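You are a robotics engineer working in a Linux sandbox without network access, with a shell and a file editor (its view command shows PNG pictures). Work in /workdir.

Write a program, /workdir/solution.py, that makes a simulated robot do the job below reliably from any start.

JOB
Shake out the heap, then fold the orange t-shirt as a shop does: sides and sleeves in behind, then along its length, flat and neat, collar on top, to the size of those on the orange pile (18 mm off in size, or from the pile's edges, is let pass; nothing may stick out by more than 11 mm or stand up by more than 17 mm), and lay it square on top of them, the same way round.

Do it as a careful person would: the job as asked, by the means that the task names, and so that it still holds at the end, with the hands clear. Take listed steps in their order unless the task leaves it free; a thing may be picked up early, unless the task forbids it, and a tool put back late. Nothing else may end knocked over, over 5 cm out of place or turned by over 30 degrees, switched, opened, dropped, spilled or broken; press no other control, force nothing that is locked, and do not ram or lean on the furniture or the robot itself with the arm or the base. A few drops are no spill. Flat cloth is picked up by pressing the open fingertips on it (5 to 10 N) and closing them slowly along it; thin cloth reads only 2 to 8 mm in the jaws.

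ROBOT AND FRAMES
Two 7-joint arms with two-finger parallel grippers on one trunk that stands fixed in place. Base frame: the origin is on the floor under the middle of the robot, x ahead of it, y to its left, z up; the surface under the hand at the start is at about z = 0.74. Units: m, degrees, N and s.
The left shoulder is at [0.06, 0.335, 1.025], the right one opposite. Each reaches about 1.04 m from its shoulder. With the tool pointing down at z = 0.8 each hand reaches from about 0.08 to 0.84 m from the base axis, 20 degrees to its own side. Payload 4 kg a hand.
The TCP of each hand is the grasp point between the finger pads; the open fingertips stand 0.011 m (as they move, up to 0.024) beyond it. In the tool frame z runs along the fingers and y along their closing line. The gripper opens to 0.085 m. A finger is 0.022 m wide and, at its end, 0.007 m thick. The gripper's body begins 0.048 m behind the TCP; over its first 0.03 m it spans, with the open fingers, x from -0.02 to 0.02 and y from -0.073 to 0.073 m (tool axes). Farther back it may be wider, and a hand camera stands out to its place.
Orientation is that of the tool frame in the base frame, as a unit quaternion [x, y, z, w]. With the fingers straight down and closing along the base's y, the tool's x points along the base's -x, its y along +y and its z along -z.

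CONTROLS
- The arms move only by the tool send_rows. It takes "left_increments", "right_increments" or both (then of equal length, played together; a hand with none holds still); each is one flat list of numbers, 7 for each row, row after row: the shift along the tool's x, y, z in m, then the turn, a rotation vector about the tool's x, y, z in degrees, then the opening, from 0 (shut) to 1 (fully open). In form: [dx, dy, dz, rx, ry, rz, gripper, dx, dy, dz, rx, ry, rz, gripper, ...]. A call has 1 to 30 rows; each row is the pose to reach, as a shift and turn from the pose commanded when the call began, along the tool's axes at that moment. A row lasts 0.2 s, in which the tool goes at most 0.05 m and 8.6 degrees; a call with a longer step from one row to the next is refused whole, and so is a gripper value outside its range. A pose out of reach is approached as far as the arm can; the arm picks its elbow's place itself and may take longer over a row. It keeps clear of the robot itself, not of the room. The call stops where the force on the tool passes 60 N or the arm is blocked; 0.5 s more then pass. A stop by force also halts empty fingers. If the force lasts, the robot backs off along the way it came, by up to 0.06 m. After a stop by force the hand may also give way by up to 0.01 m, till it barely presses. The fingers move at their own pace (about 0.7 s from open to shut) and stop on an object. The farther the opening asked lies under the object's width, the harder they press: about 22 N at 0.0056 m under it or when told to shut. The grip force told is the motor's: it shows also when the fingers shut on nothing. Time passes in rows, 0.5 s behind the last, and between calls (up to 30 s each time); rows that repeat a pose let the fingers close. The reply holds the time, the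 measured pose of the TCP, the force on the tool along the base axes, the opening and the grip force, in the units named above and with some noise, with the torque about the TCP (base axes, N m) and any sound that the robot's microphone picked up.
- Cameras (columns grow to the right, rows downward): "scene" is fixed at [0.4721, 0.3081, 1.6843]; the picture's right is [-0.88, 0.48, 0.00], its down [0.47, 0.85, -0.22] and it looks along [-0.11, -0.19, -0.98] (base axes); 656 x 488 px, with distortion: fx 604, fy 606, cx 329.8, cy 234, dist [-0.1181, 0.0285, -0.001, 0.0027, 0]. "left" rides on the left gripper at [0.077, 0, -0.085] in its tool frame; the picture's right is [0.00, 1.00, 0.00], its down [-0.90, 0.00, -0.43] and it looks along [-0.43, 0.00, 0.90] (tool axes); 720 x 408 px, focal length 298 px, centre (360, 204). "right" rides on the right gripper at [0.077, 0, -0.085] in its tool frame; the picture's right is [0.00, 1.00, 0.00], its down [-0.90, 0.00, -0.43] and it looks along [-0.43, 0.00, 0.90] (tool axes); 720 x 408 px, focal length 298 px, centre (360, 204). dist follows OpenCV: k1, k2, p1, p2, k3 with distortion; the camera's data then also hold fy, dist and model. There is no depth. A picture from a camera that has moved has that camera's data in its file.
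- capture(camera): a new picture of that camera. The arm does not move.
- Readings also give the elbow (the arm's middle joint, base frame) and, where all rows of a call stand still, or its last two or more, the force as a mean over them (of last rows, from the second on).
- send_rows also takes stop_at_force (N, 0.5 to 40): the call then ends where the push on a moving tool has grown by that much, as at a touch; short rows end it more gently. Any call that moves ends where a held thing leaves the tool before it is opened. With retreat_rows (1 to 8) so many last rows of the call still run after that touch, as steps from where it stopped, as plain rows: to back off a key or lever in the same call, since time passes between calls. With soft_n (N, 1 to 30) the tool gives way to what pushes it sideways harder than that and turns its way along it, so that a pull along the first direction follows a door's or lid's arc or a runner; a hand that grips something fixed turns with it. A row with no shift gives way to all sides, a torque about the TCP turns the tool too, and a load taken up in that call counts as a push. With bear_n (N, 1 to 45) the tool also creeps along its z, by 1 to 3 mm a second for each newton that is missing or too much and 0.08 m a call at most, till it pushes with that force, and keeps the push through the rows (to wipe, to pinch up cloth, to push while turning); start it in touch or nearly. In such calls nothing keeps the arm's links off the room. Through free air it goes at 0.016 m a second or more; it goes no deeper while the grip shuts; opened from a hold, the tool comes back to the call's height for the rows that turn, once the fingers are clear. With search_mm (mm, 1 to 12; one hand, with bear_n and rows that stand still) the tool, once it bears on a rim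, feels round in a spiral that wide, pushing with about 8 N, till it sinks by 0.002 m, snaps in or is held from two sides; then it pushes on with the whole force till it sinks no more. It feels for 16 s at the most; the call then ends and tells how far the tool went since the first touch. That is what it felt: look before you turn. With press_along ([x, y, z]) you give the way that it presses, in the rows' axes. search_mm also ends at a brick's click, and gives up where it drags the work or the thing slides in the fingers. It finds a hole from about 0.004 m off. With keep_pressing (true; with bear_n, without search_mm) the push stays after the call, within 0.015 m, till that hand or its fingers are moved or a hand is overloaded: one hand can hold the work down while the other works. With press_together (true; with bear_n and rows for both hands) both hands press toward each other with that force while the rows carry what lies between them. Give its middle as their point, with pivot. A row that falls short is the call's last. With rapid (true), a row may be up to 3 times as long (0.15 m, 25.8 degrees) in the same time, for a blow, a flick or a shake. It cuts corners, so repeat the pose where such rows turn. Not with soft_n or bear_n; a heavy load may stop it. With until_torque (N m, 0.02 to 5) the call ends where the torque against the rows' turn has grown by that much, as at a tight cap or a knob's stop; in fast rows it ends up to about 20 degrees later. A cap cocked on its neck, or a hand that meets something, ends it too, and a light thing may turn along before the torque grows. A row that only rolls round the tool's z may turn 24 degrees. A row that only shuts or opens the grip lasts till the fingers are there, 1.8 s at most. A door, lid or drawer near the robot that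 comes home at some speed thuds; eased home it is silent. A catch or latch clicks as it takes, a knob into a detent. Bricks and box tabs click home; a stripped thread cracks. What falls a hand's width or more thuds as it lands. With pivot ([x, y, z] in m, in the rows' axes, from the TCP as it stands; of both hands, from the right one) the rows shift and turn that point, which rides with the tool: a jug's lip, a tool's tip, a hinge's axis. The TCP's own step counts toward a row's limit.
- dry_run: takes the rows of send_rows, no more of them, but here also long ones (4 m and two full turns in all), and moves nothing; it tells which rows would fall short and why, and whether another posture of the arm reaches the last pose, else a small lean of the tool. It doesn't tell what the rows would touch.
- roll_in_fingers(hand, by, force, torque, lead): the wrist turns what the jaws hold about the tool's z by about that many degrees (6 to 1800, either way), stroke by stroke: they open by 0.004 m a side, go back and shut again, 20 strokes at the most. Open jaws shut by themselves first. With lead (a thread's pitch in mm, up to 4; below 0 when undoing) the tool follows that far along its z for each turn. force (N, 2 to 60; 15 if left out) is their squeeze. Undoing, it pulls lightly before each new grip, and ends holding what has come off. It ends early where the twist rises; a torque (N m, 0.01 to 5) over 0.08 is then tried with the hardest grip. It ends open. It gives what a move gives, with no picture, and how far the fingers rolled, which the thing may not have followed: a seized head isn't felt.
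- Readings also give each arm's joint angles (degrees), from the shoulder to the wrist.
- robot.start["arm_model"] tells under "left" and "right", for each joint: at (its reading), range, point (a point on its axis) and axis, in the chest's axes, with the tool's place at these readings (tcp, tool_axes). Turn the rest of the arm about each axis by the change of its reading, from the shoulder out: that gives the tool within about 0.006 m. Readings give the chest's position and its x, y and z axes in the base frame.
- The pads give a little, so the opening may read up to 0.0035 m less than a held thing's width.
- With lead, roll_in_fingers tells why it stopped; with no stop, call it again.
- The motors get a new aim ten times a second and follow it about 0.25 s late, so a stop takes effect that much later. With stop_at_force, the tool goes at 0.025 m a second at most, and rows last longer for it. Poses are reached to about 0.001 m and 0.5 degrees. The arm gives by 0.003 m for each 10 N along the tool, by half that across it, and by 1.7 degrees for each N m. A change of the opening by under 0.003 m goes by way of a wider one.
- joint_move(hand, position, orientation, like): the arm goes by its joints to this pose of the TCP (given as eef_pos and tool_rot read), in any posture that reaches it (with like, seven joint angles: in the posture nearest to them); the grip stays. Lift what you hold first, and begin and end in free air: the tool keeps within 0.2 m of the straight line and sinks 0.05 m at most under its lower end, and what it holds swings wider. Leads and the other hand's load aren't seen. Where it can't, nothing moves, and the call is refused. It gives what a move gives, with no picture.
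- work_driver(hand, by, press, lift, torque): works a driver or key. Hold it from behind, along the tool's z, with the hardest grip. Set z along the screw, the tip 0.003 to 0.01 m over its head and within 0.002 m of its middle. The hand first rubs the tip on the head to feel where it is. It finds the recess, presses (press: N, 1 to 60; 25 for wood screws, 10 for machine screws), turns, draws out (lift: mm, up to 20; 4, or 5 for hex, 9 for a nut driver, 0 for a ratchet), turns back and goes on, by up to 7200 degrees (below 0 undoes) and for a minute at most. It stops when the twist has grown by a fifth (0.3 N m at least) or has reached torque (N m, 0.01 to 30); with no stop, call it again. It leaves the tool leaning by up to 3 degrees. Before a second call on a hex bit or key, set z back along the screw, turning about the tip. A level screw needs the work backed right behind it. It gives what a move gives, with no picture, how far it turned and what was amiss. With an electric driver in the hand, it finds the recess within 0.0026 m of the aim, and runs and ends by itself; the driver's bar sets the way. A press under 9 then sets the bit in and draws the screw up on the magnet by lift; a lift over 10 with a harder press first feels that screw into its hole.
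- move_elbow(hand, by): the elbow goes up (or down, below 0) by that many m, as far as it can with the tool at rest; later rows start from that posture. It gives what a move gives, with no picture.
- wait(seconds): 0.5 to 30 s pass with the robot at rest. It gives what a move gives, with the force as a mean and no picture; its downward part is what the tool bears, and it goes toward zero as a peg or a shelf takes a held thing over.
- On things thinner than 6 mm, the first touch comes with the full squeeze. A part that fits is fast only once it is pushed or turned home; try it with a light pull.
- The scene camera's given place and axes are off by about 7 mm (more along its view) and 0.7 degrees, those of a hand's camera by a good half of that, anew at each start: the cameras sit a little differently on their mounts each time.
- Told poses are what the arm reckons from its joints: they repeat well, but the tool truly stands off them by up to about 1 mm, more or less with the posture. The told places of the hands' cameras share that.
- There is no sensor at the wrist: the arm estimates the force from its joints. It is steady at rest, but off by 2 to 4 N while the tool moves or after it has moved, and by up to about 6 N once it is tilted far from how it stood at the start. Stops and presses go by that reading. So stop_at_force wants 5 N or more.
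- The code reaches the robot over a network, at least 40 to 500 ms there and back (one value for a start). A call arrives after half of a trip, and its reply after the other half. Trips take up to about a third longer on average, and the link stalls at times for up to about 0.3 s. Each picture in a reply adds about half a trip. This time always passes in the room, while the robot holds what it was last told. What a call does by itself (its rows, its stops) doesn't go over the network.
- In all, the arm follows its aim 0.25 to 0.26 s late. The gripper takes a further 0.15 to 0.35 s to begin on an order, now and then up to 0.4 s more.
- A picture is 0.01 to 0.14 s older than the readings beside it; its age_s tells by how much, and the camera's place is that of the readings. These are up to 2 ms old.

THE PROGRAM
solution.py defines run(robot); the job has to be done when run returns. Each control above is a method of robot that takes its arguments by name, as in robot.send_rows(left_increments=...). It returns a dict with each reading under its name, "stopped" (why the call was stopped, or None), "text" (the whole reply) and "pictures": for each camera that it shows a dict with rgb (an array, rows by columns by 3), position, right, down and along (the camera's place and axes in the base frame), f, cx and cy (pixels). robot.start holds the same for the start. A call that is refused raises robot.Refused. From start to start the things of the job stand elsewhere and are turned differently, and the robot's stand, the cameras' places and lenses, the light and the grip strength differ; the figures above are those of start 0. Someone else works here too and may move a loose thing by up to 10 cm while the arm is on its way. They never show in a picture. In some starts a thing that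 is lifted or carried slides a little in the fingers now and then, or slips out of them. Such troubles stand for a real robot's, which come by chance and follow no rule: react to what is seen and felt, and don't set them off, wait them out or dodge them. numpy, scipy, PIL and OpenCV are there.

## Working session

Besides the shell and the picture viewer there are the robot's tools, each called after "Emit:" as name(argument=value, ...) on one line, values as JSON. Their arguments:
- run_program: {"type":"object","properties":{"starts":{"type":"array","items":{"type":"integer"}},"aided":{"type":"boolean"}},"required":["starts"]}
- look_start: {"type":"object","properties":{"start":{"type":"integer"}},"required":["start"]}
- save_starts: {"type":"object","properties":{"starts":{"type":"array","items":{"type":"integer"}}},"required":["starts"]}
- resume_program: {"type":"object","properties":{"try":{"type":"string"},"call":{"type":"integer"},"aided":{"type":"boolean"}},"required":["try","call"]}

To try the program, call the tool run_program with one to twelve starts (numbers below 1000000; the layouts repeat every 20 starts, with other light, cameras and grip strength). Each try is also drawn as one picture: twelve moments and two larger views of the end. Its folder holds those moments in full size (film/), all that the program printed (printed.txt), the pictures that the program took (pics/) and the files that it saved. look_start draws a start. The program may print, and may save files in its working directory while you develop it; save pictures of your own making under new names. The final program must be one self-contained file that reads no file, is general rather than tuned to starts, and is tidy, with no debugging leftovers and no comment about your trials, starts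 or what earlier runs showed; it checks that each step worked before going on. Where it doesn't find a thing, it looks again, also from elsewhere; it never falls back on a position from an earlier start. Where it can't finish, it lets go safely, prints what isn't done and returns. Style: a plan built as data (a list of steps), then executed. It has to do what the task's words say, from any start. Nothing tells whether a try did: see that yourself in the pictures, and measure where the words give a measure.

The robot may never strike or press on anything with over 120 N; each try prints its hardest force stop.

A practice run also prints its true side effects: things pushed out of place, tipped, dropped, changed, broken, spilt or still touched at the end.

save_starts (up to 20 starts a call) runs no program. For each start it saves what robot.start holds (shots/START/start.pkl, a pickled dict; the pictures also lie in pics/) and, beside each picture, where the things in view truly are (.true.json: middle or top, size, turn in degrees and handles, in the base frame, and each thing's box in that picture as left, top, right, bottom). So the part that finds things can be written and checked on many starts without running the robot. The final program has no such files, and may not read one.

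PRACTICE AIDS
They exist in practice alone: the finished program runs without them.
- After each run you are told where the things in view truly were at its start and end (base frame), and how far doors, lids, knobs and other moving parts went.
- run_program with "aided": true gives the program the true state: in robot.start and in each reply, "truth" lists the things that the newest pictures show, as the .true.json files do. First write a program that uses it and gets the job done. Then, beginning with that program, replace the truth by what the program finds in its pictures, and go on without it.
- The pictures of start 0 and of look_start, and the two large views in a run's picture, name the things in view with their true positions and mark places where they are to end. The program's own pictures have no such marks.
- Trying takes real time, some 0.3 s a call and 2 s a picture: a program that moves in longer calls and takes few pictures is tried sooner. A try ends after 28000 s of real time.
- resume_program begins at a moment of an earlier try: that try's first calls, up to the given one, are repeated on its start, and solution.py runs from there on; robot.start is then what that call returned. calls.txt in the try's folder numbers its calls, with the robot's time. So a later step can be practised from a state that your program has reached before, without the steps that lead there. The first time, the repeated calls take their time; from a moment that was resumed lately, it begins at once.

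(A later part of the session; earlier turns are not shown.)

```bash
cd /workdir; ls; ls dev runs; cat dev/lib1.py; cat dev/e6.py
```

```text
__pycache__
dev
pics
runs
shots
solution.py
start0
tmp
dev:
e1.py
e2.py
e3.py
e4.py
e5.py
e6.py
kin.py
lib0.py
lib1.py
mk.sh
mock.py
mont.py
t6.py

runs:
002_start0
003_start0
004_start0
004_start1
004_start2
004_start3
005_start0
005_start1
005_start2
006_start0
006_start1
006_start2
006_start3
007_start0
008_start0
008_start1
008_start13
008_start15
008_start18
008_start19
008_start5
008_start8
009_start0
009_start1
009_start13
009_start18
009_start19
009_start5
import time, pickle, os
import numpy as np, cv2
from scipy.spatial.transform import Rotation as Rot

HANDS = ("left", "right")
SHOULDER = {"left": np.array([0.06, 0.335, 1.025]), "right": np.array([0.06, -0.335, 1.025])}
TABLE = 0.74
Z = np.array([0, 0, 1.0])
def A(*v): return np.array(v, float)
def P(xy, h): return A(xy[0], xy[1], TABLE + h)
def unit(v):
    v = np.asarray(v, float); return v / (np.linalg.norm(v) + 1e-12)
def down(yaw=0.0, pitch=0.0):
    return Rot.from_euler("z", yaw, degrees=True) * Rot.from_euler("y", -pitch, degrees=True) * Rot.from_quat([0, 1, 0, 0])
def wrist_reach(h, tip, R): return np.linalg.norm(tip - 0.332 * R.apply(Z) - SHOULDER[h])
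def posture(h, tip, R):
    """reach of the wrist, bend of the wrist and tilt of the upper arm with the elbow up"""
    z = R.apply(Z); w = tip - 0.332 * z - SHOULDER[h]; d = np.linalg.norm(w)
    if d > 0.734: return d, 180.0, 90.0
    u = w / d; up = unit(Z - u * u[2]); a = (0.421 ** 2 - 0.314 ** 2 + d * d) / (2 * d)
    e = a * u + np.sqrt(max(0, 0.421 ** 2 - a * a)) * up
    return d, np.degrees(np.arccos(np.clip(unit(w - e) @ z, -1, 1))), np.degrees(np.arcsin(e @ unit(w * [1, 1, 0]) / 0.421))
def leaned(h, tip, yaw, pitch=0.0, level=False, far=0.70):
    """least lean that brings the fingertips to tip"""
    R = down(yaw, pitch)
    out = unit((tip - SHOULDER[h]) * [1, 1, 0]); axis = np.cross(out, Z)
    if level:
        y = R.apply([0, 1, 0]); axis = y * np.sign(axis @ y)
    best = None
    sign = -1 if posture(h, tip, R)[0] < 0.31 else 1
    for a in range(0, 80 * sign, sign):
        Q = Rot.from_rotvec(np.radians(a) * axis) * R
        d, bend, _ = posture(h, tip, Q)
        if 0.31 <= d <= far and bend <= 105: return Q
    raise RuntimeError(f"out of reach {h} {tip}")
def say(*a):
    with open("log.txt", "a") as f: print(*a, file=f)

class Bot:
    """poses are those of the shut fingertips (0.022 beyond the TCP)"""
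    TIP = 0.022
    def __init__(s, robot):
        s.r = robot; s.last = robot.start; s.truth = robot.start.get("truth"); s.n = 0; s.t0 = time.time()
        s.p = {}; s.R = {}; s.g = {}; s.yaw = {}
        for h in HANDS:
            s.sync(h); w = s.last[h + "_gripper_width"]
            s.g[h] = 0.0 if w < 0.015 else min(1.0, w / 0.085)
            x = s.R[h].apply([-1, 0, 0]); s.yaw[h] = (np.degrees(np.arctan2(x[1], x[0])) - 40) % 360 - 320
    def sync(s, h):
        s.R[h] = Rot.from_quat(s.last[h + "_tool_rot"]); s.p[h] = A(*s.last[h + "_eef_pos"]) + s.TIP * s.R[h].apply(Z)
    def log(s, tag=""):
        l = s.last
        say(f"[{tag}] real {time.time()-s.t0:.0f} t {l['t']:.1f} " + " ".join(f"{h[0].upper()} {np.round(s.p[h],3).tolist()} F{l[h+'_force']} w{l[h+'_gripper_width']*1000:.1f}" for h in HANDS), l["stopped"] or "")
        say("  q  ", l["left_joint angles"], l["left_elbow"], l["right_joint angles"], l["right_elbow"])
    def rows(s, h, poses):
        out = []; Ri = s.R[h].inv(); p0 = s.p[h] - s.TIP * s.R[h].apply(Z)
        for p, R, g in poses:
            out += [*Ri.apply(p - s.TIP * R.apply(Z) - p0), *(Ri * R).as_rotvec(degrees=True), g]
        return [float(v) for v in out]
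    def play(s, tracks, **kw):
        n = max(len(t) for t in tracks.values())
        for i in range(0, n, 30):
            part = {h: t[i:i + 30] for h, t in tracks.items()}
            s.last = s.r.send_rows(**{h + "_increments": s.rows(h, t) for h, t in part.items()}, **kw)
            bad = False
            for h, t in part.items():
                want = t[-1]; s.sync(h); off = np.linalg.norm(s.p[h] - want[0]); s.g[h] = want[2]
                if not (s.last["stopped"] or "bear_n" in kw or off > 0.015): s.p[h], s.R[h] = want[:2]
                elif "bear_n" not in kw and "stop_at_force" not in kw: bad = True
            if bad:
                s.log("BAD"); say(*[l for l in s.last["text"].split("\n") if "row" in l or "leant" in l]); raise RuntimeError("move fell short")
            if s.last["stopped"]: break
        return s.last
    def track(s, legs, step=0.045, turn=8.0):
        """leg: hand -> dict(p, yaw, pitch, level, g, R); 'n', 'step'"""
        hands = [h for h in HANDS if any(h in l for l in legs)]
        cur = {h: (s.p[h], s.R[h], s.g[h], s.yaw[h]) for h in hands}; tr = {h: [] for h in hands}
        for l in legs:
            goal = {}; n = l.get("n", 1)
            for h in hands:
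                a = l.get(h, {}); p = np.asarray(a.get("p", cur[h][0]), float); yaw = a.get("yaw", cur[h][3])
                if "R" in a: R = a["R"]
                elif a.get("keep") or not ({"p", "yaw", "pitch"} & set(a)): R = cur[h][1]
                else: R = leaned(h, p, yaw, a.get("pitch", 0), a.get("level", False))
                goal[h] = (p, R, a.get("g", cur[h][2]), yaw)
            def pose(h, u):
                c, g = cur[h], goal[h]
                l0 = c[1] * down(c[3]).inv(); l1 = g[1] * down(g[3]).inv()
                lean = l0 * Rot.from_rotvec(u * (l0.inv() * l1).as_rotvec())
                return c[0] + u * (g[0] - c[0]), lean * down(c[3] + u * (g[3] - c[3])), c[2] + u * (g[2] - c[2])
            while True:
                ok = True
                for h in hands:
                    ps = [pose(h, k / n) for k in range(n + 1)]
                    for a, b in zip(ps, ps[1:]):
                        d = np.linalg.norm(b[0] - s.TIP * b[1].apply(Z) - a[0] + s.TIP * a[1].apply(Z))
                        if d > l.get("step", step) + 1e-9 or np.degrees((a[1].inv() * b[1]).magnitude()) > l.get("turn", turn): ok = False
                if ok: break
                n += 1
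            for h in hands: tr[h] += [pose(h, k / n) for k in range(1, n + 1)]
            cur = goal
        for h in hands: s.yaw[h] = cur[h][3]
        return tr
    def go(s, *legs, step=0.048, turn=8.4, **kw):
        return s.play(s.track(legs, step, turn), **kw)
    def snap(s, cam, tag=""):
        rep = s.r.capture(camera=cam); s.truth = rep.get("truth")
        pic = rep["pictures"][cam]; s.n += 1
        with open(f"cap_{s.n:03d}_{cam}_{tag}.pkl", "wb") as f:
            pickle.dump({"pic": pic, "truth": rep.get("truth"), "state": {k: v for k, v in s.last.items() if k not in ("pictures", "truth")}}, f)
        return pic
    def shirt(s):
        for t in s.truth or []:
            if t["name"] == "orange t-shirt": return t
    def tell(s):
        t = s.shirt()
        if t: say("   truth", t["own_corners"], "neck", t["neck"], "open", t["lies_open"], "top", t["top_z"])
    def pinch(s, spots, opening=0.45, h0=0.010, force=7.0, rows=5):
        """spots: hand -> (xy, yaw)"""
        R = {h: leaned(h, P(xy, 0), yaw, level=True) for h, (xy, yaw) in spots.items()}
        s.go({h: dict(p=P(xy, 0.07), R=R[h], yaw=yaw, g=opening) for h, (xy, yaw) in spots.items()}, {h: dict(p=P(xy, h0), keep=True) for h, (xy, yaw) in spots.items()})
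        tr = {h: [(s.p[h], s.R[h], opening)] * 4 + [(s.p[h] + s.R[h].apply([0.0003 * (k % 2), 0, 0]), s.R[h], opening * max(0, 1 - k / rows)) for k in range(1, rows + 3)] for h in spots}
        s.play(tr, bear_n=force)
        s.log("pinched")
    def shake(s, hands, d, times=3):
        legs = []
        for i in range(times):
            legs += [{**{h: dict(p=s.p[h] + d, keep=True) for h in hands}, "step": 0.149}, {**{h: dict(p=s.p[h], keep=True) for h in hands}, "step": 0.149}]
        s.go(*legs, rapid=True)
    def let_go(s, hands, g=0.4):
        s.go({**{h: dict(g=g) for h in hands}}, {h: dict(p=s.p[h] + 0.08 * Z, keep=True) for h in hands})
    def survey(s, tag="", xy=(0.47, 0.37)):
        R = Rot.from_euler("x", 8, degrees=True) * down(-90)
        s.go({"left": dict(p=A(xy[0], xy[1] + 0.12, 1.16), yaw=-90, R=R, g=1.0), "right": dict(p=A(0.42, -0.07, 0.95), yaw=-90, g=1.0)})
        pic = s.snap("left", tag); s.tell(); s.log("survey"); return pic

def run(robot):
    import traceback
    try: main(Bot(robot))
    except Exception as e:
        say(traceback.format_exc()); print("EXC", repr(e)[:100])
def lay(b, w, yc, hang, x_end, way=-1, drag=0.06):
    def both(x, h): return {"left": dict(p=A(x, yc + w / 2, TABLE + h)), "right": dict(p=A(x, yc - w / 2, TABLE + h))}
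    b.go({h: dict(p=b.p[h] + 0.12 * Z) for h in HANDS}, both(0.60, hang + 0.08)); b.log("up"); b.snap("scene"); b.tell()
    b.shake(HANDS, A(0, 0, -0.06), 2)
    x0 = x_end - way * (hang + drag)
    b.go(both(x0, hang + 0.03), {"n": 2}, both(x0 + way * 0.04, hang - 0.01), both(x_end - way * 0.09, 0.06), both(x_end, 0.012)); b.log("laid")
    b.let_go(HANDS)

def main(b):
    t = b.shirt(); b.tell(); c = A(*t["centre"]); xe = 0.22 + round((c[0] - 0.44) / 0.05) * 0.05; dy = -0.05 if xe > 0.3 else 0
    b.go({"right": dict(p=A(0.42, -0.07, 0.95), yaw=-90)})
    b.pinch({"left": (t["own_corners"][2][:2], -90)}, rows=1)
    b.go({"left": dict(p=b.p["left"] + 0.1 * Z)}, {"left": dict(p=A(0.62, 0.2, 1.30))}); b.log("up")
    b.shake(["left"], A(0, 0, -0.07), 2)
    b.go({"left": dict(p=A(0.56, 0.14, 1.24))}, {"left": dict(p=A(0.50, 0.62 + dy, 0.79))}); b.log("laid")
    b.snap("right"); b.tell(); t = b.shirt()
    b.pinch({"right": (t["own_corners"][3][:2], -90)}, rows=1)
    lay(b, 0.47, 0.36 + dy, 0.35, xe + 0.07)
    b.survey("a"); t = b.shirt()
    c = np.array(t["own_corners"])[:, :2]; hem = c[:2][np.argsort(c[:2, 1])]; d = unit(hem[1] - hem[0]); n = A(-d[1], d[0])
    b.pinch({"right": (hem[0] + 0.015 * d + 0.012 * n, -110), "left": (hem[1] - 0.015 * d + 0.012 * n, -90)}, rows=1)
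    lay(b, 0.305, 0.35 + dy, 0.49, xe + 0.02, drag=0.04)
    b.survey("b"); t = b.shirt()
    c = np.array(t["own_corners"])[:, :2]; hem = c[:2][np.argsort(c[:2, 1])]; d = unit(hem[1] - hem[0]); n = A(-d[1], d[0])
    k = A(*t["neck"][:2]) + 0.03 * n
    b.pinch({"right": (k - 0.125 * d, -125), "left": (k + 0.125 * d, -90)}, rows=1)
    lay(b, 0.25, 0.35 + dy, 0.47, xe + 0.05, drag=0.04)
    b.survey("c")
```

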